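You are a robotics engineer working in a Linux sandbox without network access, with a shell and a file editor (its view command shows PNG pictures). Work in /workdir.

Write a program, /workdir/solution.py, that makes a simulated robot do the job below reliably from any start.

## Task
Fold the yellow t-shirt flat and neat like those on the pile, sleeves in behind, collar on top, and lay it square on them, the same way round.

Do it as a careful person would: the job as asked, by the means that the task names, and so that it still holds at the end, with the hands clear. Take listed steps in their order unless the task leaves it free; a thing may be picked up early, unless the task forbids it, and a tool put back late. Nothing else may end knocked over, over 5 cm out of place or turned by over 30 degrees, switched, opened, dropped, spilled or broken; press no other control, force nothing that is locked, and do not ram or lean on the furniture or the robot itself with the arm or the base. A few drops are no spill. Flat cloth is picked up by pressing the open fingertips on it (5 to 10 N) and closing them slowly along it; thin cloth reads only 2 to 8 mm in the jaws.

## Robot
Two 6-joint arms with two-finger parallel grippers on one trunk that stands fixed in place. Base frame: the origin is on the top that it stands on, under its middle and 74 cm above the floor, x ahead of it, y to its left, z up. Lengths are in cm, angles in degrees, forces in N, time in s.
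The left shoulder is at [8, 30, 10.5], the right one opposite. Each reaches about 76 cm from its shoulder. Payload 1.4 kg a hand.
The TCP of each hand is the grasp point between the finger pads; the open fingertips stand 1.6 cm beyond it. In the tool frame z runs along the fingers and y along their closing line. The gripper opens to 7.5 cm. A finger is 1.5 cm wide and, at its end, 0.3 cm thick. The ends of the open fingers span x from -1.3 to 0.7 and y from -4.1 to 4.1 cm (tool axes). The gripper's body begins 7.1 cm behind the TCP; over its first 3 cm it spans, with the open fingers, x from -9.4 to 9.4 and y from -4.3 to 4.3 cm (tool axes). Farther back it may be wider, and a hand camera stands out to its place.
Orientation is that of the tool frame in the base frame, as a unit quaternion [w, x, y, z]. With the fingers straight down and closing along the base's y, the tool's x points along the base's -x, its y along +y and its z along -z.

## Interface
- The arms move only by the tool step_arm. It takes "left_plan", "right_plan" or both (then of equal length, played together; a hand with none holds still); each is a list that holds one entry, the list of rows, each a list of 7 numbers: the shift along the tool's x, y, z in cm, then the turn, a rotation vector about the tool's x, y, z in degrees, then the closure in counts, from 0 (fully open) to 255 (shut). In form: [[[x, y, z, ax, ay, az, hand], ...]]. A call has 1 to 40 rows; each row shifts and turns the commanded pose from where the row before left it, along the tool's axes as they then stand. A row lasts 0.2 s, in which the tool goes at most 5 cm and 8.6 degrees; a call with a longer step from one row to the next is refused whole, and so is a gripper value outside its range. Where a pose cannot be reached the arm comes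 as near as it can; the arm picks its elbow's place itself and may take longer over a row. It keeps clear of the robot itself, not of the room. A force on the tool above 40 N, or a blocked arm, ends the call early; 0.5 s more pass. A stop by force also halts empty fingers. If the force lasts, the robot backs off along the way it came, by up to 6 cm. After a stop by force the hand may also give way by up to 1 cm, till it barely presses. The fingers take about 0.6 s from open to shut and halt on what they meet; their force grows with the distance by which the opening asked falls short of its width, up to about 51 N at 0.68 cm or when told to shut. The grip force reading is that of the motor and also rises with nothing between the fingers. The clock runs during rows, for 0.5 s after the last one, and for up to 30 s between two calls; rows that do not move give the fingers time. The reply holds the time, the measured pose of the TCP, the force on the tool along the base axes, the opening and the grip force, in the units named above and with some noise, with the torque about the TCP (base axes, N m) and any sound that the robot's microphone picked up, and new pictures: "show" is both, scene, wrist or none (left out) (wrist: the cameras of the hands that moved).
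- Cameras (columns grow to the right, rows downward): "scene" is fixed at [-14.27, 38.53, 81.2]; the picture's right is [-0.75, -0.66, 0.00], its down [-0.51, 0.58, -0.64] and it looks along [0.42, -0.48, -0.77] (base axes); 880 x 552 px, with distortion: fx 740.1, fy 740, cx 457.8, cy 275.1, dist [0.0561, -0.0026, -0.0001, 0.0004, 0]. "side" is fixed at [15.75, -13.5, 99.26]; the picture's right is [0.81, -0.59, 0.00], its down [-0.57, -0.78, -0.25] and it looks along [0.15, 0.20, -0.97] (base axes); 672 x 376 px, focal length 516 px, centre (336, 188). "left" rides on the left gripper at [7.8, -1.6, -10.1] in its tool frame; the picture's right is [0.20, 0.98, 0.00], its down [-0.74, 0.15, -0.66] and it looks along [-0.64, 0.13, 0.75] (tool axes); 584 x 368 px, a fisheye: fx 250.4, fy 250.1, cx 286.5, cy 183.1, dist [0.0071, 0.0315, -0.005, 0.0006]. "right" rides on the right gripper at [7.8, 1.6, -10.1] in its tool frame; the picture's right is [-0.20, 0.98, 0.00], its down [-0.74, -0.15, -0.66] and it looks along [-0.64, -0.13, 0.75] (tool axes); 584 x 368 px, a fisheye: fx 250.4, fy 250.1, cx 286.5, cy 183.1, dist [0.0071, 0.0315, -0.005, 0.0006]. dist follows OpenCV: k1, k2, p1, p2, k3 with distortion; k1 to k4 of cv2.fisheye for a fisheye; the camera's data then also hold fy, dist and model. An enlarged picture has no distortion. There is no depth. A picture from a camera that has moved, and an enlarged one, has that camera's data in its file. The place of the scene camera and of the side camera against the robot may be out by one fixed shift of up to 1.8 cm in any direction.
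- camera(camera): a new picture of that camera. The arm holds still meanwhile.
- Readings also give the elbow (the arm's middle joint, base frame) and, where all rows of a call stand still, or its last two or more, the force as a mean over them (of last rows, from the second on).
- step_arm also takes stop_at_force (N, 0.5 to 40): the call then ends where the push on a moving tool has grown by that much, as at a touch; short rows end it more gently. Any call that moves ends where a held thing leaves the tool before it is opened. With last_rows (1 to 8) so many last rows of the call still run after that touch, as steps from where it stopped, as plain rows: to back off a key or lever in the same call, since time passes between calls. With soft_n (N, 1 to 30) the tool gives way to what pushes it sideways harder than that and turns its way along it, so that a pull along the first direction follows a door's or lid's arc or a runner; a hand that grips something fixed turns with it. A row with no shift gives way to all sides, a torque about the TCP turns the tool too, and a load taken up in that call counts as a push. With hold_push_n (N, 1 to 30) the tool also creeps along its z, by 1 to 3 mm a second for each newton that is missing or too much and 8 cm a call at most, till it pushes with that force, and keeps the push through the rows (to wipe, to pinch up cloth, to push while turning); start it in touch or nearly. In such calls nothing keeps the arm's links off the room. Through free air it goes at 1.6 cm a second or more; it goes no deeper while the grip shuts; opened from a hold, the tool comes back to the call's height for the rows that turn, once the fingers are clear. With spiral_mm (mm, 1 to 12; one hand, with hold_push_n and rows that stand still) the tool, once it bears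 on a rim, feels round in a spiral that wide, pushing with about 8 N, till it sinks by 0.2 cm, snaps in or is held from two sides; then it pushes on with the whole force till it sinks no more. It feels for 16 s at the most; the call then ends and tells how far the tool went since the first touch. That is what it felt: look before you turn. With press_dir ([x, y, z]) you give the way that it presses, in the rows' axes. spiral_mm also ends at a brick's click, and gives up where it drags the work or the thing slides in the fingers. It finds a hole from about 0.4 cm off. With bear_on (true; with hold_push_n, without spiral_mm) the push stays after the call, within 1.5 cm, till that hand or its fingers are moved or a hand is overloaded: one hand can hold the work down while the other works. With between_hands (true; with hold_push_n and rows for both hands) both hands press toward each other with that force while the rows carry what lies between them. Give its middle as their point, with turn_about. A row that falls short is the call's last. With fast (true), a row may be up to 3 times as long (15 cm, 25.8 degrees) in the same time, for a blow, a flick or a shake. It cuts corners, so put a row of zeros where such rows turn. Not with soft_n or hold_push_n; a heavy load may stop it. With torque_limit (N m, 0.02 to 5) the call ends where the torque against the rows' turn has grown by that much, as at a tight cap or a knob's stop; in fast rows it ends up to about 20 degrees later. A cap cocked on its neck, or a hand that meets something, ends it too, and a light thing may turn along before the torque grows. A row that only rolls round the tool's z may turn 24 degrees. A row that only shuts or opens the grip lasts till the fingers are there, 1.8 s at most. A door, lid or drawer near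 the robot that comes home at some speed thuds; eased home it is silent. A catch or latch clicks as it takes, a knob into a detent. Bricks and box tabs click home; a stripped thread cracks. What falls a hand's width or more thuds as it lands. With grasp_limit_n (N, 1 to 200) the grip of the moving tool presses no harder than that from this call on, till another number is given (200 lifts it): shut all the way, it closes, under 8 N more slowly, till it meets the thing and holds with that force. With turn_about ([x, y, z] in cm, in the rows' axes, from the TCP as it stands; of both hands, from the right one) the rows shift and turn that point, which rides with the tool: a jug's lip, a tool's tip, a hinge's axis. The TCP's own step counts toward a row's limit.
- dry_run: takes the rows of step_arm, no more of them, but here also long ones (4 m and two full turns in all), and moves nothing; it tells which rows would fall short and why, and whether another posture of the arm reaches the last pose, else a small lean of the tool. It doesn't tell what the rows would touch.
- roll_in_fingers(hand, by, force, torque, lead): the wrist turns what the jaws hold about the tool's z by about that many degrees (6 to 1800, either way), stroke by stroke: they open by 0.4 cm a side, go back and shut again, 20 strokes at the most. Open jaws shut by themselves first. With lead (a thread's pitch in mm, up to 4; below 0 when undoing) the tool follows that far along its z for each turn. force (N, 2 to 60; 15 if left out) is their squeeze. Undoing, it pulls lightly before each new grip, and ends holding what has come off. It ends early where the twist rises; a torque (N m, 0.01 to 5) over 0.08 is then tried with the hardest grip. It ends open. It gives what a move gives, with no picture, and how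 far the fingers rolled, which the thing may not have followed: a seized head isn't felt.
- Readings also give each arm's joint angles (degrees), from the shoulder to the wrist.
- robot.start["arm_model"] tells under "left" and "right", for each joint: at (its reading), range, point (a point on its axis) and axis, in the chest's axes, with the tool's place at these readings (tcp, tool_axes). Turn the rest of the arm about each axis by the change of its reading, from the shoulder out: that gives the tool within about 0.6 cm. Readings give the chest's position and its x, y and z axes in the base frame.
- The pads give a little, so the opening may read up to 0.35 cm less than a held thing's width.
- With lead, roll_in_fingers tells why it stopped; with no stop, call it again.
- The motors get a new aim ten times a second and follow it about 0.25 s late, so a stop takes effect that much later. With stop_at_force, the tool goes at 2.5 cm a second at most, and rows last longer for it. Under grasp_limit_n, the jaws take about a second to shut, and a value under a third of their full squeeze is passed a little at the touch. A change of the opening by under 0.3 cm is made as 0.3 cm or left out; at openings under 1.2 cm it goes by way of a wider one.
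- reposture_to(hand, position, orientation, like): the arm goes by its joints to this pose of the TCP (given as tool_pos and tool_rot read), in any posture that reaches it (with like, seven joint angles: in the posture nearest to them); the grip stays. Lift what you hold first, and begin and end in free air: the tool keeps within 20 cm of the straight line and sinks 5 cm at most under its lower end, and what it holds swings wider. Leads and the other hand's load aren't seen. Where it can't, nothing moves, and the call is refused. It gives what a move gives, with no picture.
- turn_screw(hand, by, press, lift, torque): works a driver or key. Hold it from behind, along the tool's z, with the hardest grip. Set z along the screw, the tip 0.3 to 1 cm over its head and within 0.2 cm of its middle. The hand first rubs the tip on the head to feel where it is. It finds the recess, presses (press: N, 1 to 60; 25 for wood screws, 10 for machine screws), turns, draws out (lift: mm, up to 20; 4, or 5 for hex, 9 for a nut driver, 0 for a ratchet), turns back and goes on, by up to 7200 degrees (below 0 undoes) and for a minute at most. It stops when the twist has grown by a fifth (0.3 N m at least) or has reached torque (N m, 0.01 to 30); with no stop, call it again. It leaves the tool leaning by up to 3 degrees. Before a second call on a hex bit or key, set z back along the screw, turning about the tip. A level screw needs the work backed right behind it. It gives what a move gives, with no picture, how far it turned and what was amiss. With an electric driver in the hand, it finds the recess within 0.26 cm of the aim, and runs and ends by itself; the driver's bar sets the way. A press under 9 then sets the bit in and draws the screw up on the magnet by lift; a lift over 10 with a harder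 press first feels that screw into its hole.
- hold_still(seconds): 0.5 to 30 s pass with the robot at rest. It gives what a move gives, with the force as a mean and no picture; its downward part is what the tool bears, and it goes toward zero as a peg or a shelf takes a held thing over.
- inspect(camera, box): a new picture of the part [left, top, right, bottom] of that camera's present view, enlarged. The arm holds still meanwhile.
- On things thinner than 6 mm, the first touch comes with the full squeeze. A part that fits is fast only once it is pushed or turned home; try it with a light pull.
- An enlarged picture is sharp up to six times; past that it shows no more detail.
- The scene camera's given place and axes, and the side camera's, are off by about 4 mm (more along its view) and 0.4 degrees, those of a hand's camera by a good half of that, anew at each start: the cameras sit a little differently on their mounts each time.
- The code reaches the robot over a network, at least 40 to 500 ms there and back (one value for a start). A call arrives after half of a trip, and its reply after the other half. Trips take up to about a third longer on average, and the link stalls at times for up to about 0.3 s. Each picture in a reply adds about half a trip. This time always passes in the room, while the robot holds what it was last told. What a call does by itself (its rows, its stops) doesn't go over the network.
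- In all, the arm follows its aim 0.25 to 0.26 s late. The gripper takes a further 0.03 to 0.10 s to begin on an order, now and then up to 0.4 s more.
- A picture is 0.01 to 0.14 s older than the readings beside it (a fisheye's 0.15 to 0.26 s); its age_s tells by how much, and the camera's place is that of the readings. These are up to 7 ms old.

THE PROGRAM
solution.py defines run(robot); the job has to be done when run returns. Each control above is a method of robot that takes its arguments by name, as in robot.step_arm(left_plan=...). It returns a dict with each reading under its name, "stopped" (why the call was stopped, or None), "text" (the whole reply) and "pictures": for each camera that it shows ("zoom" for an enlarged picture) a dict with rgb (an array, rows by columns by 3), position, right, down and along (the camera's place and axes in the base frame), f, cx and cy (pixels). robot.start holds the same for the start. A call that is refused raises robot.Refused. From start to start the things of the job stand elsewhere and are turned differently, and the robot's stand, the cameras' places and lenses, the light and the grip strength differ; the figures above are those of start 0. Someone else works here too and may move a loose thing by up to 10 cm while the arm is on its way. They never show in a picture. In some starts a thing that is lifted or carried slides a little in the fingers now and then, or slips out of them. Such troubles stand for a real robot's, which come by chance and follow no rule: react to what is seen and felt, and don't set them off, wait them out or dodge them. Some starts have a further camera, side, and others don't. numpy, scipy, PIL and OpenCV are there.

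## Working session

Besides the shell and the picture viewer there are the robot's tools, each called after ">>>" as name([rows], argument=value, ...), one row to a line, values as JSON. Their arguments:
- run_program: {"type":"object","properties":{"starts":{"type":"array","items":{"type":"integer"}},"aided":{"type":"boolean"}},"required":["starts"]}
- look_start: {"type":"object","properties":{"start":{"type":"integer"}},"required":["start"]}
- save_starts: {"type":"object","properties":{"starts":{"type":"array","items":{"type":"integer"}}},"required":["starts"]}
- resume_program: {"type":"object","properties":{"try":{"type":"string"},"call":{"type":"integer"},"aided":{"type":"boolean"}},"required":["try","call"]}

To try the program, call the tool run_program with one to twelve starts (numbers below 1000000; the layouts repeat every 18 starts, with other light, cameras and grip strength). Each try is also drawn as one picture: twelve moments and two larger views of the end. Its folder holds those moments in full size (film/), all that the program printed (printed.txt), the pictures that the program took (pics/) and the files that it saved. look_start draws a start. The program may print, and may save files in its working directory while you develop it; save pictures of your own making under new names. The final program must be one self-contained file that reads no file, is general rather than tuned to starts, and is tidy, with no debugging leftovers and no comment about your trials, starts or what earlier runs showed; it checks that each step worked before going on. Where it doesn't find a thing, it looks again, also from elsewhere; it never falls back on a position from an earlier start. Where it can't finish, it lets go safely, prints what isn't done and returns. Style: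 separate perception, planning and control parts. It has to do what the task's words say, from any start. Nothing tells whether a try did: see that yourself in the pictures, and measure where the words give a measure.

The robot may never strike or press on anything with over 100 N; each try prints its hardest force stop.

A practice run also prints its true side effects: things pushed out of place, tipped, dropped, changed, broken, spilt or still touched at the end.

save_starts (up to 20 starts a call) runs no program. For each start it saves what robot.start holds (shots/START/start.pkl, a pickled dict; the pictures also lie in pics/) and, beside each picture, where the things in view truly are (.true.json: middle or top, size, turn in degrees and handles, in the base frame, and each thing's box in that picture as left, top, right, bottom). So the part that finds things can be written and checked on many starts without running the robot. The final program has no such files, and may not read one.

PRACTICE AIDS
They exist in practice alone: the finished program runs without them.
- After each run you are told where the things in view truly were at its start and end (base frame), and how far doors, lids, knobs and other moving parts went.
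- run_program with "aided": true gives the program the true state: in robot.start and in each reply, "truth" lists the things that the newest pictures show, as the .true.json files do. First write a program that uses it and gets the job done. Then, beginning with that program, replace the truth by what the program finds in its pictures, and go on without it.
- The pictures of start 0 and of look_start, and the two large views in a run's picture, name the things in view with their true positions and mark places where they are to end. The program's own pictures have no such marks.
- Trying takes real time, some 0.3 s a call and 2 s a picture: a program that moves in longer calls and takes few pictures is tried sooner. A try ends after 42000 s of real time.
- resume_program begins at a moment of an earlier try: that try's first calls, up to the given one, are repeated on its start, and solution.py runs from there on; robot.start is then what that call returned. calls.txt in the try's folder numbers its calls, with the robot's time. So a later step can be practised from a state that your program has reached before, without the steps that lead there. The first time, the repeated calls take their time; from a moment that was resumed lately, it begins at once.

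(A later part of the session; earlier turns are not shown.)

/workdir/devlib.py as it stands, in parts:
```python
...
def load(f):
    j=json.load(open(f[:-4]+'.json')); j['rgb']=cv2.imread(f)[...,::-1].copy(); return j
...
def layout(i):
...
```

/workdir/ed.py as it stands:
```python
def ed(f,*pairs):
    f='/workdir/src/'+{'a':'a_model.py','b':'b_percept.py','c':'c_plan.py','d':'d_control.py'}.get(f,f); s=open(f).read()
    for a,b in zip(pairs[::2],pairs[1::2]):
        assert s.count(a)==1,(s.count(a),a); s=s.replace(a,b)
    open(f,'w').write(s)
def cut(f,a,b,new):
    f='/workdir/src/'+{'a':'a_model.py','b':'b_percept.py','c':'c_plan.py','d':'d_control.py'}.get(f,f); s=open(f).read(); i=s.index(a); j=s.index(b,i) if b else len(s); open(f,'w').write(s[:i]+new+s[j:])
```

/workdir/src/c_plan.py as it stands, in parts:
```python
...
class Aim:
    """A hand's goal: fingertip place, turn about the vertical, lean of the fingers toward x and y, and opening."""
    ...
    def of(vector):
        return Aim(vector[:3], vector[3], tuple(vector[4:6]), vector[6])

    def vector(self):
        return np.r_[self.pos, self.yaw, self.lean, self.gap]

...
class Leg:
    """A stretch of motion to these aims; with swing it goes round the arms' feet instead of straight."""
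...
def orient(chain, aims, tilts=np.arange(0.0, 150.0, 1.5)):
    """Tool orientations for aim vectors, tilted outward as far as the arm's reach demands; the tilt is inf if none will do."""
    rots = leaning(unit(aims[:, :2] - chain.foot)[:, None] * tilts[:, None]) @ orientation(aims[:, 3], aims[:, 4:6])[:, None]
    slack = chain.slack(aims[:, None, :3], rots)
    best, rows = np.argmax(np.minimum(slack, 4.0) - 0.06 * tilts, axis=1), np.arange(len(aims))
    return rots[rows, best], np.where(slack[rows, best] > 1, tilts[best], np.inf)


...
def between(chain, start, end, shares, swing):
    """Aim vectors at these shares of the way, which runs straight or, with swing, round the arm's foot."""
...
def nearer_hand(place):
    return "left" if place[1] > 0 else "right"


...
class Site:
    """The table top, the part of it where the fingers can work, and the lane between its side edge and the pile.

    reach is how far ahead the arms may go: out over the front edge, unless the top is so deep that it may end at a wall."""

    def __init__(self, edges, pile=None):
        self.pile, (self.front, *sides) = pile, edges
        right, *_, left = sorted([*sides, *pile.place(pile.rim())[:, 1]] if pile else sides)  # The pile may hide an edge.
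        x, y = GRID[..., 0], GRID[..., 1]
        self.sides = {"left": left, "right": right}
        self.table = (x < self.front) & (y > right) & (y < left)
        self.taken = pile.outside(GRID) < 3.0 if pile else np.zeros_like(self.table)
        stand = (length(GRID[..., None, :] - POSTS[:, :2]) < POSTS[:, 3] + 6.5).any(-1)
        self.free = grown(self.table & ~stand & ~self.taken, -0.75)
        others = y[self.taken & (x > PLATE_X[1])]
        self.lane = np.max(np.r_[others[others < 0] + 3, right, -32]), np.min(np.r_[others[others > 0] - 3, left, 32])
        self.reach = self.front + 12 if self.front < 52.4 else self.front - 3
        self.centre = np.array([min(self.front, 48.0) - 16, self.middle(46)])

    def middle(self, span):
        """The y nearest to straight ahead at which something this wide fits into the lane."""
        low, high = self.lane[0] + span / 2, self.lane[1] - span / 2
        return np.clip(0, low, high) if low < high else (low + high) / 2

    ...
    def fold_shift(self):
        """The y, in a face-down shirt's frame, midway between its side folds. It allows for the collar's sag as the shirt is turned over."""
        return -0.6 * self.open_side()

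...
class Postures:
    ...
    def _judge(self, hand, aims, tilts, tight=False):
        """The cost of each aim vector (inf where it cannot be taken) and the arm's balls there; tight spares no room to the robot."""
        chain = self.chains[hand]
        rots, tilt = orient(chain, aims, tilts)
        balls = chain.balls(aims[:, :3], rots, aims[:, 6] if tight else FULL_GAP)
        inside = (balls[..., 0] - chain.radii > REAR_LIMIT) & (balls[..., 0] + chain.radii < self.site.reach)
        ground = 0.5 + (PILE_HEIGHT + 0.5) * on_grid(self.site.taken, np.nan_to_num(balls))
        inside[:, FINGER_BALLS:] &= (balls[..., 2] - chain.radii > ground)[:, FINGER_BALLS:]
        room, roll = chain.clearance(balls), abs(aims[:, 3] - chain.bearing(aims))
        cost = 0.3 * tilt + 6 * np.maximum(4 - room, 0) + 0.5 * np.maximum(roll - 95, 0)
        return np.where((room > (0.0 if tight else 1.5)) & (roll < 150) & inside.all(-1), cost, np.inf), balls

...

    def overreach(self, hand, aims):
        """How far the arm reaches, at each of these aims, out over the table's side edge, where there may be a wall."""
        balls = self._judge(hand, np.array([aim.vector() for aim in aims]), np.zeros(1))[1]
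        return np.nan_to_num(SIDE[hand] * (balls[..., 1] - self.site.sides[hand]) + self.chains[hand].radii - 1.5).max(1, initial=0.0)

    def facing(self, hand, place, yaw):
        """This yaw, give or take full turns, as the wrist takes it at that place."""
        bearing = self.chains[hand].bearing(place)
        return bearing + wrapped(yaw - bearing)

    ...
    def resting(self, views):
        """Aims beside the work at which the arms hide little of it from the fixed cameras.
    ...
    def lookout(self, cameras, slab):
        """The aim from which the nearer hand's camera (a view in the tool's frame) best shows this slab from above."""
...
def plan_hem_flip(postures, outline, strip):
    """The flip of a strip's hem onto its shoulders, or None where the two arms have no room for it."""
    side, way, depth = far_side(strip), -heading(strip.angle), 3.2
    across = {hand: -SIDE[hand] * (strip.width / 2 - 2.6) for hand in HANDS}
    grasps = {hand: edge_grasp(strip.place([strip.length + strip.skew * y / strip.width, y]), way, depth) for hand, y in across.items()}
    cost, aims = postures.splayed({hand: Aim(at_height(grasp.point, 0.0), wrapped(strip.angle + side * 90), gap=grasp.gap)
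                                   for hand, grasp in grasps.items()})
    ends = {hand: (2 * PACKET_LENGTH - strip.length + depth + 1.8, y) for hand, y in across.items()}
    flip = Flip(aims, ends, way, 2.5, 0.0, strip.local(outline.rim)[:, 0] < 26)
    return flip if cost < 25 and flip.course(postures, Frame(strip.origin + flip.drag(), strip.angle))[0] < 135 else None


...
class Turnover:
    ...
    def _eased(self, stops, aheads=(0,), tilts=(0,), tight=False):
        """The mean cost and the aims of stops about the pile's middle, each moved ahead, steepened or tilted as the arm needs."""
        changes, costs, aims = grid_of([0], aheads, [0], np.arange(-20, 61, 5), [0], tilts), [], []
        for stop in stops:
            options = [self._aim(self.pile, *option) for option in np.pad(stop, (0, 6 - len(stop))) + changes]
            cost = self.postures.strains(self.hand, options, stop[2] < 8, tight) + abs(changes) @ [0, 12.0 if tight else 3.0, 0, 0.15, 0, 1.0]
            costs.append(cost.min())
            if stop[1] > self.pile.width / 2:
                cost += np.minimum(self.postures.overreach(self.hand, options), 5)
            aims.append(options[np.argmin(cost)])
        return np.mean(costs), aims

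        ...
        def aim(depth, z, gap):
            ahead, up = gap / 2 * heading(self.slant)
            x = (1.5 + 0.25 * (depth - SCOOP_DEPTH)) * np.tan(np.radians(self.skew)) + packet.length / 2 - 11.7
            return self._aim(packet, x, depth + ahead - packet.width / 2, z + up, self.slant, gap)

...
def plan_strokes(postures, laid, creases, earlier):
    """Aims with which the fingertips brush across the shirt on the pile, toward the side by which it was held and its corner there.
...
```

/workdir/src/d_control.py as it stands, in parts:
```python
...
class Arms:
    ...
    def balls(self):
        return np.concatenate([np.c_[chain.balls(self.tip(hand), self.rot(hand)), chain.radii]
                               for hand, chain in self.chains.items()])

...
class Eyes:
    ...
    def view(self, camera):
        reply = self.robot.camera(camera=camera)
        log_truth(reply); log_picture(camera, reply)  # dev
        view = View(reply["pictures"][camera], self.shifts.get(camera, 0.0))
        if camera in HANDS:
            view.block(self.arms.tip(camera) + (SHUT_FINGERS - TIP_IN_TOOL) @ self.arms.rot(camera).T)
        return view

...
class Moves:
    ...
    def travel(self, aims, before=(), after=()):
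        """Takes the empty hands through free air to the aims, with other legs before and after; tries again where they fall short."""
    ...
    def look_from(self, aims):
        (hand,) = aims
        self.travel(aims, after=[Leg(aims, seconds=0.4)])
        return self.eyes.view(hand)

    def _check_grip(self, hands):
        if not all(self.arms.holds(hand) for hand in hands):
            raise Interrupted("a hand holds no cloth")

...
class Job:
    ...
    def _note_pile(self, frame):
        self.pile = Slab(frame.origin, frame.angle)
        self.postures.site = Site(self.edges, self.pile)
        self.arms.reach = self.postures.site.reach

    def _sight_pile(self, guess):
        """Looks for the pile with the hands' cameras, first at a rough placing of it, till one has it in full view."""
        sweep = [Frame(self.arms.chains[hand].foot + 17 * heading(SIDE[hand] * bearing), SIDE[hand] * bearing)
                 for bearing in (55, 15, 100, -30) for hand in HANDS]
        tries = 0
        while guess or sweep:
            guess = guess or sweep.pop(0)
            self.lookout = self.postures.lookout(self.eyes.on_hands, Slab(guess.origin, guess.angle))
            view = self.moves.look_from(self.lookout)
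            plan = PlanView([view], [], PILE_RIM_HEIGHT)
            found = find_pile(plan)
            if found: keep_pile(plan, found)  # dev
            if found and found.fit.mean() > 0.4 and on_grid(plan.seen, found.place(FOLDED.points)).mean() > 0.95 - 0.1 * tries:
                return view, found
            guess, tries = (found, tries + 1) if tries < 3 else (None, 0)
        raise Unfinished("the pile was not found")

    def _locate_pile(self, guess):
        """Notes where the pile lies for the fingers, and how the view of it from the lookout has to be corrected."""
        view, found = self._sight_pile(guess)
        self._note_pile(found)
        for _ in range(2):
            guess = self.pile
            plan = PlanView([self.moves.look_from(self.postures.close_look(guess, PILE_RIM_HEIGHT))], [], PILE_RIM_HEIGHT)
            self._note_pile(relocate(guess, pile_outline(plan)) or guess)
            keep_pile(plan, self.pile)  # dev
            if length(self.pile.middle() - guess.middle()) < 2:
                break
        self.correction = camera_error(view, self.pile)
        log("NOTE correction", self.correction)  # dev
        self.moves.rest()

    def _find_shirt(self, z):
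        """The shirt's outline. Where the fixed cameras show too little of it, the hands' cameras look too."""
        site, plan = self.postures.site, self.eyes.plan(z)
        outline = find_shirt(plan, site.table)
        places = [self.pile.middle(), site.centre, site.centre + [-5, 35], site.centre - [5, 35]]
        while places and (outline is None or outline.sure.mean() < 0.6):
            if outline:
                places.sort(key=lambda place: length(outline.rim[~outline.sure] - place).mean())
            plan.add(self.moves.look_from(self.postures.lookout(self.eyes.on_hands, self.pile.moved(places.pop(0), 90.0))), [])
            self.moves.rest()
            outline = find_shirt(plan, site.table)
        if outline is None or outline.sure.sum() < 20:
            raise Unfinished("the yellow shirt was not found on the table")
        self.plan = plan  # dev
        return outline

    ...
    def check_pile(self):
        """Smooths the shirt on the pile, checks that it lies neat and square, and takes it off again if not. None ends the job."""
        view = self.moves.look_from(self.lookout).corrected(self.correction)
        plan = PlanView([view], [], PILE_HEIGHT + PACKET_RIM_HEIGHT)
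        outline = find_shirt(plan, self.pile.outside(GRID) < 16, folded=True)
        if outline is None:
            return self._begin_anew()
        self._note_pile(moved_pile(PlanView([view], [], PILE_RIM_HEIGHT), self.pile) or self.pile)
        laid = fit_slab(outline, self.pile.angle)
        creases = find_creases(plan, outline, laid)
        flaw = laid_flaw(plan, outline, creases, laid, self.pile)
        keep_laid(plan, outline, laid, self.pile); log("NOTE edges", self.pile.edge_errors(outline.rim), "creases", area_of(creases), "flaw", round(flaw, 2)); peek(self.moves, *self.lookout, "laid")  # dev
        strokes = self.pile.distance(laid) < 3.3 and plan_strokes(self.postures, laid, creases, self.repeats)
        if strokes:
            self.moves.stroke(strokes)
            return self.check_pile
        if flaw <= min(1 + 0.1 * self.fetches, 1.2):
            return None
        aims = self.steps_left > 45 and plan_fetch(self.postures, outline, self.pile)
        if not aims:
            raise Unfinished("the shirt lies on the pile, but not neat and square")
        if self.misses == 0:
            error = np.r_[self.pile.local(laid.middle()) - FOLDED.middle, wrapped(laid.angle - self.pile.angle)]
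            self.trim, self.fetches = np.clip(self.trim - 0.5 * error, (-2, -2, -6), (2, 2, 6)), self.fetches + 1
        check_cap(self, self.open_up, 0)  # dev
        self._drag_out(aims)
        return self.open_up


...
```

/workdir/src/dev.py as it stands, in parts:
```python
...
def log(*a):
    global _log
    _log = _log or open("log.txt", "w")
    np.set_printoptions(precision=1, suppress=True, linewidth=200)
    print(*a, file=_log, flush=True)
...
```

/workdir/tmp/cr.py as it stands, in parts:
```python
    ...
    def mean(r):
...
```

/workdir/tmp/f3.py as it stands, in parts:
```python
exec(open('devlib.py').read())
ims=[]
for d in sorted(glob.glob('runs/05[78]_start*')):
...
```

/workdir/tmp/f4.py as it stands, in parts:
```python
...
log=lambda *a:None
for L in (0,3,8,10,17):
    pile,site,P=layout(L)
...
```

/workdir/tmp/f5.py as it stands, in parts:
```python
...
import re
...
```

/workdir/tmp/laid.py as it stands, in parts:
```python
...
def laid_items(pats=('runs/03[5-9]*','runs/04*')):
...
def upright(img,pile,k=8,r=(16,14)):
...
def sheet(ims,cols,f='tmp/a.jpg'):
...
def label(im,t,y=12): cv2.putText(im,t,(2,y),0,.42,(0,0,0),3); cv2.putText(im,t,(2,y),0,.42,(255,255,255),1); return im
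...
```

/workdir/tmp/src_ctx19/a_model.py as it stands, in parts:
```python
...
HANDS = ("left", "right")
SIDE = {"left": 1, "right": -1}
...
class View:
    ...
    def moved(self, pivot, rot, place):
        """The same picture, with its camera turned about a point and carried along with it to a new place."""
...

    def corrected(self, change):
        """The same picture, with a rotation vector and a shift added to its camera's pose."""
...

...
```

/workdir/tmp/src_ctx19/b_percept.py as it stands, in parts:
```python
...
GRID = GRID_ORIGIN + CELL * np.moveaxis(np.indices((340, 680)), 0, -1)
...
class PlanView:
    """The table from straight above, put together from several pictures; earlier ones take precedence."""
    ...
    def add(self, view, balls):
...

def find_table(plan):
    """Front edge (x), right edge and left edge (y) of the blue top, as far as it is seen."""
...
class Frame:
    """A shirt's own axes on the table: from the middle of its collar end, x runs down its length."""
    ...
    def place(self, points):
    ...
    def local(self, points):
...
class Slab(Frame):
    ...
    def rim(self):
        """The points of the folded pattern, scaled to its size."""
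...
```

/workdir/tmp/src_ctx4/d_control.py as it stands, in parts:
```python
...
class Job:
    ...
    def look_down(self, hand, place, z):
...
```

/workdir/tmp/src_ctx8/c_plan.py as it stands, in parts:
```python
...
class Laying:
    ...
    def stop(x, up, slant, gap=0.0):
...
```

```bash
cd /workdir && cat > tmp/g1.py <<'E'
exec(open('devlib.py').read())
import re
rows=[]
for d in sorted(glob.glob('runs/05[2-8]_start*')):
    if not os.path.exists(d+'/log.txt'): continue
    L=open(d+'/log.txt').read().split('\n'); st={}
    for i,l in enumerate(L):
        m=re.match(r'== (s\d+) (strip|packet|laid)',l)
        if not m or not L[i-1].startswith('   slab'): continue
        v=list(map(float,re.findall(r'-?\d+\.?\d*',L[i-1]))); f=Frame(np.array(v[:2]),v[2])
        try: t=np.load(f'{d}/{m[1]}.npz')['truth']
        except Exception: continue
        if not len(t): continue
        loc=f.local(t); k=m[2]
        if k=='laid':
            loc[:,1]*=-1
            if 'packet' in st and 'strip' in st:
                nxt=[x for x in L[i+1:] if x.startswith('== s')][:1]
                if nxt and 'laid' in nxt[0]: continue
                u=lambda q:np.r_[q[:2,1].mean(),q[2:4,1].mean()]-q[4,1]
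                a,b,c=u(st['strip'][0]),u(st['packet'][0]),u(loc)
                rows.append([b[0]-a[0],c[0]-b[0],st['packet'][1][-1],v[-1],st['packet'][1][-6],v[-6],st['packet'][1][-5],v[-5],st['packet'][1][-4],v[-4],v[5]])
                print(d[5:],np.array(rows[-1]))
                st={}
        elif k=='packet' and 'packet' in st and 'strip' in st and abs(v[1])>35: pass
        else: st[k]=(loc,v)
r=np.array(rows); print('hem shift in flip, in turnover, c0 c1 w0 w1 tp0 tp1 sk0 sk1 ang'); print(np.median(r,0)); print(r.std(0)); np.set_printoptions(precision=2); print(np.corrcoef(r.T)[:2])
E
python tmp/g1.py
```

```text
053_start342 [ 0.1  2.2 -1.   1.8 18.5 19.3 -1.   0.9  0.4  0.5 -5. ]
053_start343 [-0.4  1.2 -1.   1.8 20.  21.   0.1  0.3 -0.5  0.4  3. ]
053_start344 [ 0.7 -1.  -1.4  0.6 19.1 19.7 -0.6 -0.6  0.4  1.5 -1. ]
053_start345 [ 1.2 -0.6 -0.8  0.2 19.  19.6 -0.4  0.4  0.4  0.1  5. ]
053_start346 [-1.3 -0.8 -1.4  0.8 18.4 19.8  0.1  1.  -0.3  1.4 -1. ]
053_start347 [-0.2 -0.9 -0.2 -1.  18.5 20.5 -0.3 -2.9 -1.3 -0.3  6. ]
053_start353 [-0.2 -0.6 -0.2  0.6 19.1 20.3 -1.4 -0.4 -0.5  1.7 -1. ]
053_start353 [ 0.1 -1.8 -0.2 -1.  18.6 19.4  0.2 -0.9 -0.4  1.7  3. ]
053_start355 [ 1.1 -2.  -0.4 -1.4 18.2 18.6  1.3 -0.4 -0.1 -0.8 -1. ]
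057_start400 [-0.2 -0.8 -0.4 -0.4 19.6 20.4  1.  -0.   1.1  0.5  2. ]
057_start401 [ 0.8 -1.1 -0.4 -0.2 19.1 19.4  0.  -0.1  0.1  1.1  5. ]
057_start402 [ 0.1 -0.4 -1.   0.2 18.8 20.1 -0.2 -0.1 -0.1 -0.3  0. ]
057_start402 [ 0.8 -2.1 -1.  -1.  18.9 19.9  1.  -1.  -0.3  0.7 -2. ]
057_start403 [ 0.2 -1.3  0.8 -1.2 18.4 20.2 -1.  -2.8 -1.1  1.1  2. ]
057_start404 [ 0.1 -0.2 -0.8  0.2 19.  20.7 -1.8 -2.3  0.2  0.4  2. ]
057_start406 [ 0.5 -1.3 -0.8  0.  18.4 19.3 -1.   0.   0.1  1.8 12. ]
057_start407 [ 0.8 -1.9  0.2 -0.2 19.2 19.   2.1  2.3 -0.1  0.4  0. ]
057_start407 [-0.3 -1.   0.2 -0.6 18.5 20.2 -1.6 -1.6 -1.3  0.4  2. ]
057_start408 [-0.9 -2.2 -0.6 -2.  18.1 19.9  0.2 -2.  -0.  -0.9  2. ]
057_start409 [ 0.2 -1.2 -0.2  0.  18.9 19.6 -1.3  0.  -0.9  0.7  4. ]
057_start410 [-0.2 -1.  -0.2 -0.8 17.6 19.3 -0.3 -1.3 -0.   0.6  1. ]
057_start411 [-0.9 -0.5 -0.8  0.2 18.8 19.8  1.3  0.4 -0.7  1.3 -5. ]
058_start405 [-0.3 -1.5 -1.6  0.  18.9 20.9  0.8  0.4  0.4  1.2  2. ]
058_start406 [-0.7 -0.  -1.   0.8 18.6 20.4 -1.5 -0.5 -1.3  1.9  8. ]
058_start406 [-0.9 -0.4 -1.6  0.6 18.9 20.7 -1.2 -0.5 -0.9  0.2  3. ]
058_start412 [-0.3 -1.1  0.  -0.6 18.9 20.  -1.1 -1.8  0.1  1.4 -2. ]
058_start413 [ 0.5 -1.3  0.2 -1.2 18.6 19.4 -0.1  1.2  0.4  1.7  5. ]
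058_start414 [-0.5 -2.1 -0.6 -1.  19.6 21.3  1.2  1.1 -1.3  0.8 -5. ]
058_start415 [-0.4 -0.6 -0.6  0.  19.2 20.9  0.1 -0.2 -0.2 -0.2  2. ]
058_start416 [ 0.2 -1.4  0.  -1.2 18.1 19.4  0.3 -3.1  0.1  1.5  1. ]
058_start417 [-0.3 -0.2 -1.   0.6 18.5 20.  -0.7 -0.  -1.   0.9  3. ]
058_start421 [-1.  -1.5 -0.4 -1.  17.8 20.   0.3 -1.6 -0.5 -0.5  4. ]
058_start422 [-0.2 -1.8 -1.2 -1.  17.4 20.2  0.8 -2.4 -1.1 -0.1 -1. ]
058_start425 [ 0.3 -1.1 -0.6  0.4 18.5 20.  -0.8  1.  -0.6  0.3  2. ]
058_start427 [ 1.7 -2.3  0.4 -1.2 17.8 19.   0.6  0.3 -0.5 -0.5 -1. ]
hem shift in flip, in turnover, c0 c1 w0 w1 tp0 tp1 sk0 sk1 ang
[-0.2 -1.1 -0.6 -0.2 18.6 20.  -0.1 -0.2 -0.3  0.6  2. ]
[0.7 0.9 0.6 0.9 0.6 0.6 1.  1.3 0.6 0.8 3.5]
[[ 1.   -0.26  0.34 -0.19 -0.02 -0.59  0.13  0.16  0.32 -0.08  0.06]
 [-0.26  1.   -0.35  0.84  0.32  0.24 -0.47  0.17  0.08  0.14  0.  ]]
```

```bash
cd /workdir && cp -r src tmp/src_059 && cat > tmp/e.py <<'E'
from ed import *
cut('c','    def overreach(self','    def facing(self','')
ed('c','''            if stop[1] > self.pile.width / 2:
                cost += np.minimum(self.postures.overreach(self.hand, options), 5)
''','',
'''    reach is how far ahead the arms may go: out over the front edge, unless the top is so deep that it may end at a wall."""
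''','''    reach is how far ahead the arms may go: out over the front edge, unless the top is so deep that it may end at a wall.
    flanks is how far they may go sideways: the one that works on the pile keeps over the top, where there is surely no wall."""
''',
'''        self.pile, (self.front, *sides) = pile, edges
        right, *_, left = sorted([*sides, *pile.place(pile.rim())[:, 1]] if pile else sides)  # The pile may hide an edge.
        x, y = GRID[..., 0], GRID[..., 1]
        self.sides = {"left": left, "right": right}
''','''        self.pile, (self.front, right, left), self.flanks = pile, edges, dict.fromkeys(HANDS, np.inf)
        if pile:
            hand, across = nearer_hand(pile.middle()), pile.place(pile.rim())[:, 1]
            right, left = min(right, across.min() - 9), max(left, across.max() + 9)  # The pile hides what lies just behind it.
            self.flanks[hand] = 0.5 + max(SIDE[hand] * right, SIDE[hand] * left)
        x, y = GRID[..., 0], GRID[..., 1]
''',
'''        cost = 0.3 * tilt + 6 * np.maximum(4 - room, 0) + 0.5 * np.maximum(roll - 95, 0)
''','''        astride = (SIDE[hand] * balls[..., 1] + chain.radii - self.site.flanks[hand]).max(-1, initial=0.0)
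        cost = 0.3 * tilt + 6 * np.maximum(4 - room, 0) + 0.5 * np.maximum(roll - 95, 0) + 12 * astride
'''.replace('astride','overreach'),
'''    """The flip of a strip's hem onto its shoulders, or None where the two arms have no room for it."""
''','''    """The flip of a strip's hem onto its shoulders, or None where the two arms have no room for it.

    The hem is laid a little to the side to which the shoulders will sag as the packet is turned over."""
''',
"depth + 1.8, y) for hand, y in across.items()}","depth + 1.8, y + 1.5 * postures.site.fold_shift()) for hand, y in across.items()}")
ed('d','''    def _check_grip(self, hands):''','''    def look_down(self, lookout):
        """A picture from high up. The hand always gets there from the same side, since the joints have some play."""
        ((hand, aim),) = lookout.items()
        before = between(self.arms.chains[hand], self.resting[hand].vector(), aim.vector(), np.array([0.85]), True)
        self.travel({hand: Aim.of(before[0])}, after=[Leg(lookout), Leg(lookout, seconds=0.4)])
        return self.eyes.view(hand)

    def _check_grip(self, hands):''',
"            view = self.moves.look_from(self.lookout)\n","            view = self.moves.look_down(self.lookout)\n",
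"view = self.moves.look_from(self.lookout).corrected","view = self.moves.look_down(self.lookout).corrected",
"plan.add(self.moves.look_from(self.postures.lookout(","plan.add(self.moves.look_down(self.postures.lookout(",
'''        log("NOTE correction", self.correction)  # dev
''','''        log("NOTE correction", self.correction)  # dev
        _, right, left = find_table(PlanView([view.corrected(self.correction)], [], 0.0))
        self.edges = self.edges[0], min(self.edges[1], right + 5), max(self.edges[2], left - 5)
        self._note_pile(self.pile)
        log("NOTE flanks", self.postures.site.flanks, right, left)  # dev
''',
'''"""Notes where the pile lies for the fingers, and how the view of it from the lookout has to be corrected."""''',
'''"""Notes where the pile lies for the fingers, how the view from the lookout has to be corrected, and how far the top surely goes."""''')
E
PYTHONPATH=. python tmp/e.py; sed -i 's/for L in (0,3,8,10,17):/for L in (3,8,9,10,11,12,14,17):/' tmp/f4.py
python - <<'E'
import json
for L,k,v in ((3,2,79.75),(14,2,84.75),(11,2,69.75),(0,2,84.75),(15,2,79.5)):
    f=f'/workdir/tmp/edges{L}.json'; e=json.load(open(f)); e[k]=v; json.dump(e,open(f,'w'))
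E
python tmp/f4.py; sed -i 's/05\[78\]/059/' tmp/f5.py tmp/f3.py; python tmp/f5.py; python tmp/f3.py
```

```text
L 3 (1, 45, 20, np.float64(0.0)) edges [44.5, -39.75, 79.75]
    [ 23.2  58.1   6.1  32.3  35.8 -25.5   0. ] tilt [0.] max|y| 76.9 10 low 6.3 own 2.6 6 11 q [-75.  34.  81.  84.  50. -50.]
    [ 22.1  59.2   6.7  31.4  33.4 -21.4   3. ] tilt [0.] max|y| 77.0 10 low 6.3 own 2.7 6 11 q [-76.  32.  81.  82.  53. -50.]
    [16.4 64.9  6.9 28.6 26.6 -8.8  3. ] tilt [0.] max|y| 79.0 10 low 6.3 own 3.0 6 11 q [-82.  31.  76.  78.  62. -55.]
    [16.4 64.9 13.  26.8 22.3 -0.2  3. ] tilt [0.] max|y| 76.2 10 low 6.3 own 3.1 6 11 q [-79.  22.  73.  80.  68. -52.]
L 8 (1, 45, 30, np.float64(0.0)) edges [50.25, -44.5, 74.75]
    [ 27.7  55.8   6.1  33.7  45.3 -25.9   0. ] tilt [0.] max|y| 74.6 10 low 6.3 own 2.3 6 11 q [-71.  30.  91.  73.  39. -44.]
    [ 26.4  56.9   6.7  32.1  43.1 -22.    3. ] tilt [0.] max|y| 74.7 10 low 6.3 own 2.4 6 11 q [-73.  28.  91.  73.  42. -45.]
    [19.7 62.3  6.9 25.  33.2 -1.8  3. ] tilt [0.] max|y| 74.0 10 low 6.3 own 2.8 6 11 q [-79.  17.  96.  61.  57. -52.]
    [19.7 62.3 13.  25.  33.2 -1.8  3. ] tilt [0.] max|y| 74.0 10 low 6.3 own 2.8 6 11 q [-79.  16.  83.  75.  57. -52.]
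L 9 (-1, 45, 10, np.float64(-16.5)) edges [54.75, -77.0, 39.5]
    [  8.5 -61.5   6.1   6.3 -11.4  13.9   0. ] tilt [0.] max|y| 74.4 10 low 6.3 own 3.2 6 11 q [-74.  27.  86.  83.  97. -79.]
    [  8.9 -63.    6.7   6.3 -11.4  13.9   3. ] tilt [3.] max|y| 75.1 10 low 6.3 own 3.2 6 11 q [-74.  27.  84.  83.  98. -79.]
    [ 10.9 -70.4   6.9   5.  -10.   -0.9   3. ] tilt [0.] max|y| 79.0 10 low 6.3 own 3.2 6 11 q [-73.  33.  72.  76. 100. -78.]
    [ 10.9 -70.4  13.    4.6  -9.5  -5.8   3. ] tilt [0.] max|y| 77.5 10 low 6.3 own 3.2 6 11 q [-73.  29.  66.  83. 101. -78.]
L 10 (1, 45, 10, np.float64(0.0)) edges [44.75, -49.5, 69.25]
    [ 24.2  50.4   6.1   5.7  12.  -29.1   0. ] tilt [0.] max|y| 68.1 10 low 6.3 own 3.0 6 11 q [-58.  24.  92.  84.  65. -57.]
    [ 23.8  51.9   6.7   5.7  12.  -29.1   3. ] tilt [3.] max|y| 69.1 10 low 6.3 own 3.0 6 11 q [-60.  24.  90.  84.  65. -59.]
    [22.1 59.3  6.9  3.4 10.3 -4.4  3. ] tilt [0.] max|y| 69.8 10 low 6.3 own 3.2 6 11 q [-61.  18.  92.  69.  79. -58.]
    [22.1 59.3 13.   3.4 10.3 -4.4  3. ] tilt [0.] max|y| 69.8 10 low 6.3 own 3.2 6 11 q [-61.  18.  78.  83.  79. -58.]
L 11 (1, 35, 20, np.float64(0.0)) edges [44.75, -49.5, 69.75]
    [ 26.2  39.8   6.1  11.5  24.2 -52.    0. ] tilt [4.5] max|y| 62.6 11 low 6.3 own 2.4 6 11 q [-56.  22. 110.  84.  42. -63.]
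    [ 25.7  41.3   6.7  10.4  23.5 -47.3   3. ] tilt [3.] max|y| 63.0 10 low 6.3 own 2.5 6 11 q [-57.  20. 108.  84.  45. -61.]
    [ 22.8  48.7   6.9   7.4  21.8 -33.1   3. ] tilt [1.5] max|y| 67.6 10 low 6.3 own 2.8 6 11 q [-64.  19.  99.  83.  56. -64.]
    [ 22.8  48.7  13.    3.7  20.5 -14.    3. ] tilt [0.] max|y| 62.2 10 low 6.3 own 3.0 6 11 q [-59.   1.  99.  81.  65. -55.]
L 12 (1, 45, -10, np.float64(0.0)) edges [45.5, -40.75, 80.75]
    [ 15.9  62.7   6.1   8.1  -8.4 -11.3   0. ] tilt [1.5] max|y| 75.2 10 low 6.3 own 3.2 6 11 q [-66.  33.  76.  83.  93. -57.]
    [15.9 64.2  6.7  8.6 -9.1 -6.5  3. ] tilt [0.] max|y| 75.7 10 low 6.3 own 3.2 6 11 q [-66.  33.  74.  83.  96. -56.]
    [16.  71.8  6.9  9.   0.   0.   3. ] tilt [0.] max|y| 81.7 10 low 6.3 own 3.2 6 11 q [-72.  42.  57.  82.  90. -63.]
    [ 16.   71.8  13.   10.3 -12.3  13.1   3. ] tilt [0.] max|y| 77.5 10 low 6.3 own 3.1 6 11 q [-65.  34.  59.  80. 107. -56.]
L 14 (1, 45, 10, np.float64(0.0)) edges [49.5, -34.5, 84.75]
    [ 19.5  55.3   6.1  15.7  16.9 -26.6   0. ] tilt [3.] max|y| 72.7 10 low 6.3 own 3.0 6 11 q [-71.  25.  89.  83.  65. -60.]
    [ 18.9  56.7   6.7  15.2  15.6 -21.8   3. ] tilt [1.5] max|y| 73.2 10 low 6.3 own 3.0 6 11 q [-71.  25.  87.  83.  68. -59.]
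    [ 15.9  63.7   6.9  14.3  13.2 -12.2   3. ] tilt [0.] max|y| 77.8 10 low 6.3 own 3.1 6 11 q [-76.  31.  74.  83.  74. -63.]
    [15.9 63.7 13.  13.   9.7  2.2  3. ] tilt [0.] max|y| 73.1 10 low 6.3 own 3.2 6 11 q [-72.  17.  79.  79.  81. -59.]
L 17 (1, 45, 30, np.float64(0.0)) edges [44.75, -31.5, 79.75]
    [ 22.8  59.7   6.1  34.7  45.8 -25.1   0. ] tilt [1.5] max|y| 78.0 10 low 6.3 own 2.4 6 11 q [-80.  37.  81.  84.  41. -56.]
    [ 21.4  60.7   6.7  33.1  43.5 -21.3   3. ] tilt [1.5] max|y| 78.1 10 low 6.3 own 2.5 6 11 q [-82.  34.  81.  83.  44. -57.]
    [14.6 66.1  6.9 27.4 35.1 -5.3  3. ] tilt [0.] max|y| 79.1 10 low 6.3 own 2.8 6 11 q [-88.  30.  79.  76.  55. -63.]
    [14.6 66.1 13.  26.  33.2 -1.2  3. ] tilt [0.] max|y| 77.7 10 low 6.3 own 2.8 6 11 q [-87.  25.  71.  83.  57. -61.]
430 16 011_left.png [55.  12.5 75. ] [49.5, -44.75, 75.25]
431 17 011_left.png [46.5 33.8 84.8] [44.75, -31.5, 79.75]
432 0 011_left.png [54.2 31.2 84.8] [50.5, -34.5, 84.75]
433 1 011_left.png [52.  18.  73.2] [49.5, -44.75, 76.25]
434 2 011_left.png [47.  31.8 82. ] [44.75, -39.75, 80.25]
435 3 011_left.png [47.2 35.2 82.5] [44.5, -39.75, 79.75]
436 4 011_left.png [52.8 17.8 74. ] [49.75, -44.5, 74.75]
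437 5 011_left.png [44.2 38.2 83.2] [45.0, -39.75, 79.75]
438 6 011_left.png [52.  34.  84.8] [51.0, -35.75, 84.5]
439 7 011_left.png [34. 17. 82.] [44.75, -39.5, 79.75]
440 8 011_left.png [52.8 26.8 79.8] [50.25, -44.5, 74.75]
441 9 011_right.png [ 27.8 -81.  -27.8] [54.75, -77.0, 39.5]
430 16 [ 50.5 -44.5  75.2] [28.2 37.3] 1.0
431 17 [ 44.8 -39.8  79.8] [24.7 54.4] 1.0
432 0 [ 49.8 -34.5  84.8] [24.  51.3] 1.0
433 1 [ 49.8 -44.5  73.8] [29.3 37.1] 1.0
434 2 [ 44.8 -39.5  79.8] [22.6 55.8] 1.0
435 3 [ 44.8 -39.5  79.2] [25.7 53.1] 1.0
436 4 [ 49.8 -45.2  75. ] [29.6 41.6] 1.0
437 5 [ 44.8 -39.5  79.8] [18.  56.5] 1.0
438 6 [ 51.2 -34.8  82.2] [22.9 51.5] 1.0
439 7 [ 44.8 -39.8  62. ] [14.  50.5] 1.0
440 8 [ 49.5 -44.5  48.5] [29.6 50.5] 1.0
441 9 [ 54.5 -80.   39.5] [  7.5 -55.1] 1.0
```

```bash
cd /workdir && cat > tmp/e.py <<'E'
from ed import *
ed('c',"self.flanks[hand] = 0.5 + max(SIDE[hand] * right, SIDE[hand] * left)","self.flanks[hand] = max(SIDE[hand] * right, SIDE[hand] * left) - 0.5")
E
PYTHONPATH=. python tmp/e.py; cat > tmp/f6.py <<'E'
exec(open('devlib.py').read())
log=lambda *a:None
for L in (2,3,5,8,9,10,12,17):
    pile,site,P=layout(L)
    hand=nearer_hand(pile.middle()); pile=pile.moved(pile.middle()+[0,1.5*SIDE[hand]],pile.angle); P.site=Site(json.load(open(f'tmp/edges{L}.json')),pile)
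    ch=P.chains[hand]
    print('L',L,P.site.flanks[hand])
    for i,s in enumerate(plan_strokes(P,pile,np.zeros(GRID.shape[:2],bool),0)):
        if i%4 not in (1,2): continue
        v=s[hand].vector()[None]; r,tilt=orient(ch,v); b=ch.balls(v[:,:3],r)[0]
        out=(SIDE[hand]*b[:,1]+ch.radii)
        print('   ',v[0],'tilt',tilt,'max|y|',out.max().round(1),out.argmax(),end='\n' if i%4==2 else '')
E
python tmp/f6.py
```

```text
L 2 79.75
    [16.8 58.4  7.5 79.   0.   0.   4.5] tilt [0.] max|y| 71.6 10    [19.  70.2  7.1 79.   0.  15.   4.5] tilt [0.] max|y| 78.4 10
    [23.6 57.1  7.5 79.   0.   0.   4.5] tilt [0.] max|y| 69.9 10    [25.9 68.9  7.1 79.   0.   0.   4.5] tilt [3.] max|y| 81.0 10
    [27.1 56.4  7.5 79.   0.   0.   4.5] tilt [0.] max|y| 68.9 10    [34.3 67.3  7.1 79.   0.   0.   4.5] tilt [9.] max|y| 77.4 10
L 3 79.25
    [ 20.3  52.1   7.5 115.    0.    0.    4.5] tilt [0.] max|y| 64.8 10    [ 15.2  63.    7.1 115.    0.    0.    4.5] tilt [0.] max|y| 76.1 10
    [ 26.7  55.    7.5 115.    0.    0.    4.5] tilt [0.] max|y| 67.4 10    [ 21.6  65.9   7.1 115.    0.    0.    4.5] tilt [0.] max|y| 78.8 10
    [ 29.8  56.5   7.5 115.    0.    0.    4.5] tilt [0.] max|y| 68.7 10    [ 29.3  69.5   7.1 115.    0.    0.    4.5] tilt [4.5] max|y| 80.9 10
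L 5 79.25
    [12.1 58.8  7.5 82.   0.   0.   4.5] tilt [0.] max|y| 72.3 10    [13.8 70.7  7.1 82.   0.  15.   4.5] tilt [0.] max|y| 79.1 10
    [19.  57.9  7.5 82.   0.   0.   4.5] tilt [0.] max|y| 71.0 10    [20.7 69.7  7.1 82.   0.  15.   4.5] tilt [0.] max|y| 77.9 10
    [22.5 57.4  7.5 82.   0.   0.   4.5] tilt [0.] max|y| 70.3 10    [29.1 68.6  7.1 82.   0.   0.   4.5] tilt [4.5] max|y| 80.2 10
L 8 74.25
    [ 24.   49.9   7.5 111.    0.    0.    4.5] tilt [0.] max|y| 62.2 10    [ 19.7  61.1   7.1 111.    0.    0.    4.5] tilt [0.] max|y| 74.1 10
    [ 30.6  52.4   7.5 111.    0.    0.    4.5] tilt [0.] max|y| 64.3 10    [ 26.3  63.6   7.1 111.    0.   15.    4.5] tilt [0.] max|y| 71.2 10
    [ 33.8  53.6   7.5 111.    0.    0.    4.5] tilt [0.] max|y| 65.4 10    [ 34.2  66.6   7.1 111.    0.   15.    4.5] tilt [0.] max|y| 73.9 10
L 9 76.5
    [ 13.4 -56.1   7.5 -85.    0.    0.    4.5] tilt [0.] max|y| 69.5 10    [ 14.5 -68.    7.1 -85.    0.  -15.    4.5] tilt [0.] max|y| 76.4 10
    [  6.5 -56.7   7.5 -85.    0.    0.    4.5] tilt [0.] max|y| 70.3 10    [  7.5 -68.6   7.1 -85.    0.  -15.    4.5] tilt [0.] max|y| 77.2 10
    [  3.  -57.    7.5 -85.    0.    0.    4.5] tilt [0.] max|y| 70.6 10    [ -1.  -69.4   7.1 -85.    0.  -15.    4.5] tilt [0.] max|y| 77.9 10
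L 10 68.75
    [19.  46.   7.5 93.   0.   0.   4.5] tilt [0.] max|y| 58.7 10    [18.3 58.   7.1 93.   0.  15.   4.5] tilt [0.] max|y| 66.1 10
    [25.9 46.4  7.5 93.   0.   0.   4.5] tilt [0.] max|y| 58.4 10    [25.3 58.3  7.1 93.   0.  15.   4.5] tilt [0.] max|y| 66.0 10
    [29.4 46.5  7.5 93.   0.   0.   4.5] tilt [0.] max|y| 58.3 10    [33.8 58.8  7.1 93.   0.  15.   4.5] tilt [0.] max|y| 65.9 10
L 12 80.25
    [11.8 57.9  7.5 99.   0.   0.   4.5] tilt [0.] max|y| 71.3 10    [ 9.9 69.7  7.1 99.   0.  15.   4.5] tilt [0.] max|y| 78.2 10
    [18.7 59.   7.5 99.   0.   0.   4.5] tilt [0.] max|y| 72.2 10    [16.9 70.8  7.1 99.   0.  15.   4.5] tilt [0.] max|y| 79.2 10
    [22.2 59.5  7.5 99.   0.   0.   4.5] tilt [0.] max|y| 72.6 10    [25.3 72.1  7.1 99.   0.  15.   4.5] tilt [0.] max|y| 80.2 10
L 17 79.25
    [ 19.2  53.7   7.5 112.    0.    0.    4.5] tilt [0.] max|y| 66.5 10    [ 14.7  64.8   7.1 112.    0.    0.    4.5] tilt [0.] max|y| 78.0 10
    [ 25.7  56.3   7.5 112.    0.    0.    4.5] tilt [0.] max|y| 68.8 10    [ 21.2  67.4   7.1 112.    0.    0.    4.5] tilt [0.] max|y| 80.5 10
    [ 28.9  57.6   7.5 112.    0.    0.    4.5] tilt [0.] max|y| 70.0 10    [ 29.1  70.6   7.1 112.    0.   15.    4.5] tilt [0.] max|y| 78.3 10
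```

```bash
cd /workdir && cat > tmp/e.py <<'E'
from ed import *
ed('c',"self.flanks[hand] = max(SIDE[hand] * right, SIDE[hand] * left) - 0.5","self.flanks[hand] = max(SIDE[hand] * right, SIDE[hand] * left) + 0.8",
"min(right, across.min() - 9), max(left, across.max() + 9)","min(right, across.min() - 8), max(left, across.max() + 8)")
E
PYTHONPATH=. python tmp/e.py; grep -v "picture" runs/059_start441/log.txt | awk '/NOTE turnover/{c++} c==1' | grep -v "^STEP\|right aim \[ 31.2\|left aim" | sed -n 50,135p | cut -c1-190; python tmp/res.py 059 >/dev/null 2>&1; cat > tmp/fin2.py <<'E'
exec(open('tmp/laid.py').read())
sheet([label(upright(p.rgb[...,::-1].copy(),pile),n) for n,p,pile,tr in laid_items([f'runs/{a}' for a in sys.argv[1:]])],8)
E
python tmp/fin2.py 059_start441 059_start431 059_start440
```

```text
== h 0 shut tip [ 22.5 -29.6   2.3] 0.78
t=452.5 rows 26 sim 6.2 real 125 
    right aim [  6.4 -52.3  10.4   6.7 -11.    8.8   0. ] err [ 0.   0.4 -0.1] w 0.75 F [0.9, 3.0, -1.4]
== h 0 stands tip [  6.5 -51.9  10.3] 0.75
t=454.3 rows 5 sim 1.8 real 33 
    right aim [  7.3 -60.6   6.3   7.2 -11.6  13.7   0. ] err [0.4 0.4 0.4] w 0.75 F [-1.0, 2.4, -1.2]
== h 0 down tip [  7.7 -60.1   6.7] 0.75
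NOTE slide 0.7045221511131384
t=457.8 rows 11 sim 3.5 real 38 
    right aim [  9.9 -70.1  13.    5.4  -9.5  -5.9   3. ] err [-0.   0.1 -0.5] w 2.97 F [-0.4, -1.2, -0.7]
t=461.0 rows 12 sim 3.2 real 6 
    right aim [  10.1  -55.    35.7 -179.3    0.   -45.     0. ] err [-0.1  0.2  0.7] w 0.0 F [0.6, 0.8, 1.5]
   slab [ 18.5 -56.1] 180.7 laid [-1.6 -0.1] -5 P40 21.1x19.5 tp1.5 sk2.4 ov0.6 f0.93 c4.6
== s31 laid [-1.6 -0.1] -5 P40 []
NOTE edges [-1.5 -1.3 -1.4  0.6] creases 19.5625 flaw 2.79
== h 0 laid tip [ 10.1 -54.7  36.4] 0.0
t=470.5 rows 40 sim 9.5 real 55 
    right aim [ -1.9 -69.5  12.5 -84.1   0.    0.    4.5] err [ 1.1  2.3 -5.2] w 4.5 F [1.6, 3.5, -1.3]
t=471.8 rows 3 sim 1.3 real 7 
    right aim [ -1.9 -69.5  12.5 -84.1   0.    0.    4.5] err [ 0.4 -0.1 -1. ] w 4.5 F [0.8, -0.3, -0.7]
t=474.3 rows 8 sim 2.5 real 2 
    right aim [  10.1  -55.    35.7 -179.3    0.   -45.     0. ] err [0.2 0.2 0.8] w 0.0 F [-2.1, 0.4, 2.5]
   slab [ 18.6 -56.2] 181.1 laid [-1.3  0. ] -5 P48 21.7x19.4 tp0.9 sk3.4 ov1.0 f0.93 c-3.0
== s32 laid [-1.3  0. ] -5 P48 []
NOTE edges [-1.4 -1.1 -0.2  0.5] creases 9.4375 flaw 1.35
== h 0 laid tip [ 10.3 -54.8  36.5] 0.0
t=483.8 rows 40 sim 9.5 real 34 
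    right aim [ -1.9 -69.5  12.5 -84.1   0.    0.    4.5] err [ 2.6  7.7 -5.3] w 4.5 F [0.7, 2.9, -1.3]
t=485.7 rows 6 sim 1.9 real 14 
    right aim [ -1.9 -69.5  12.5 -84.1   0.    0.    4.5] err [ 0.4  0.1 -0.8] w 4.5 F [0.8, 0.1, -1.0]
t=488.1 rows 8 sim 2.4 real 2 
    right aim [  10.1  -55.    35.7 -179.3    0.   -45.     0. ] err [-0.3  0.5  0.9] w 0.0 F [-1.2, -0.2, 0.3]
   slab [ 18.6 -56.3] 181.1 laid [-1.3  0.1] -5 P47 21.7x19.3 tp1.0 sk3.3 ov1.0 f0.93 c-2.6
== s33 laid [-1.3  0.1] -5 P47 []
NOTE edges [-1.4 -1.1 -0.2  0.6] creases 8.125 flaw 1.31
== h 0 laid tip [  9.8 -54.5  36.7] 0.0
t=497.7 rows 40 sim 9.6 real 30 
    right aim [ -1.9 -69.5  12.5 -84.1   0.    0.    4.5] err [ 3.8 12.7 -3.4] w 4.53 F [0.2, -2.8, 1.0]
t=500.2 rows 9 sim 2.5 real 14 
    right aim [ -1.9 -69.5  12.5 -84.1   0.    0.    4.5] err [ 0.2 -0.  -0.7] w 4.53 F [1.5, 0.0, -0.7]
t=502.6 rows 8 sim 2.4 real 2 
    right aim [  10.1  -55.    35.7 -179.3    0.   -45.     0. ] err [0.  0.1 0.4] w 0.0 F [-1.7, -0.3, 1.4]
   slab [ 18.6 -56.5] 180.8 laid [-1.3  0.2] -5 P49 21.8x19.3 tp0.7 sk3.1 ov0.9 f0.94 c-2.8
== s34 laid [-1.3  0.2] -5 P49 []
NOTE edges [-1.3 -1.1 -0.2  0.8] creases 4.8125 flaw 1.26
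== h 0 laid tip [ 10.2 -54.9  36.1] 0.0
t=512.1 rows 40 sim 9.5 real 33 
    right aim [ -1.9 -69.5  12.5 -84.1   0.    0.    4.5] err [ 4.  12.8 -3.8] w 4.44 F [0.0, -2.1, 1.5]
t=514.8 rows 9 sim 2.7 real 14 
    right aim [ -1.9 -69.5  12.5 -84.1   0.    0.    4.5] err [ 0.1 -0.2 -0.2] w 4.44 F [-0.8, -3.6, 1.8]
t=517.1 rows 8 sim 2.3 real 1 
    right aim [  10.1  -55.    35.7 -179.3    0.   -45.     0. ] err [-0.2  0.3  0.1] w 0.0 F [-2.2, -0.1, 2.9]
   slab [ 18.5 -56.6] 182.9 laid [-1.1  0.7] -3 P50 21.9x19.1 tp1.6 sk2.4 ov0.8 f0.94 c-2.2
== s35 laid [-1.1  0.7] -3 P50 []
NOTE edges [-1.  -0.3 -0.5  1. ] creases 6.75 flaw 0.96
== h 0 laid tip [ 10.  -54.7  35.8] 0.0
t=526.6 rows 40 sim 9.5 real 33 
    right aim [ -1.9 -69.5  12.5 -84.1   0.    0.    4.5] err [ 4.  12.8 -3.7] w 4.5 F [0.3, -1.5, 0.8]
t=529.1 rows 9 sim 2.5 real 15 
    right aim [ -1.9 -69.5  12.5 -84.1   0.    0.    4.5] err [ 0.1 -0.1 -0.4] w 4.5 F [0.2, -2.2, 1.5]
t=531.5 rows 8 sim 2.4 real 1 
    right aim [  10.1  -55.    35.7 -179.3    0.   -45.     0. ] err [-0.1 -0.   0.6] w 0.0 F [-1.5, -0.1, 1.5]
   slab [ 17.7 -55.9] 191.4 laid [-0.4  1.5] 6 P30 21.9x18.9 tp0.3 sk3.0 ov1.0 f0.93 c1.6
== s36 laid [-0.4  1.5] 6 P30 []
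NOTE edges [ 0.1  0.9 -0.6  2.3] creases 21.0625 flaw 3.01
== h 0 laid tip [ 10.1 -55.   36.3] 0.0
t=534.5 rows 8 sim 3.0 real 3 
    right aim [ 10.5 -53.    7.2 -84.1   0.    0.    6. ] err [-0.1  1.   0.5] w 6.0 F [-0.7, -0.4, 0.7]
t=538.3 rows 9 sim 3.8 real 52 
    right aim [ 10.5 -53.    7.7 -84.1   0.    0.    0. ] err [-0.2  0.  -0.4] w 1.08 F [0.0, 0.3, -1.0]
t=544.4 rows 27 sim 6.1 real 73 
    right aim [ 29.  -23.    3.   16.9   0.    0.    0. ] err [-1.  -0.1  0.8] w 0.81 F [-0.5, 1.0, 2.9]
t=546.5 rows 6 sim 2.1 real 17 
== s37 corner None A208 P2 w0 t546 [(array([26.2, -9.8]), 104, np.float64(5.0))]
t=549.3 rows 6 sim 2.8 real 4 
    right aim [26.2 -9.8  2.5 14.1  0.   0.   5. ] err [-0.3  0.1  0.6] w 5.1 F [0.0, 0.6, 1.5]
t=556.8 rows 9 sim 7.5 real 58 
    right aim [26.2 -9.8  3.  14.1  0.   0.   0. ] err [ 0.2  0.1 -0.5] w 0.3 F [0.1, 0.7, -1.3]
t=562.1 rows 23 sim 5.3 real 32 
    right aim [ 29.  -23.    3.   16.9   0.    0.    0. ] err [-1.  -0.4  0.6] w 0.3 F [0.7, -0.1, 1.1]
t=564.1 rows 6 sim 2.0 real 11 
== s38 corner None A476 P18 w0 t564 [(array([34.9, 14. ]), 52, np.float64(5.0)), (array([ 28.2, -24.8]), 78, np.float64(5.0))]
t=567.2 rows 5 sim 3.1 real 5 
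    right aim [ 28.2 -24.8   2.5 -12.1   0.   -0.    5. ] err [0.3 0.  0.7] w 5.13 F [0.6, -0.3, 1.5]
t=570.7 rows 9 sim 3.5 real 28 
    right aim [ 28.2 -24.8   3.  -12.1   0.   -0.    0. ] err [ 0.1  0.3 -0.5] w 0.3 F [0.1, 0.4, -1.2]
```

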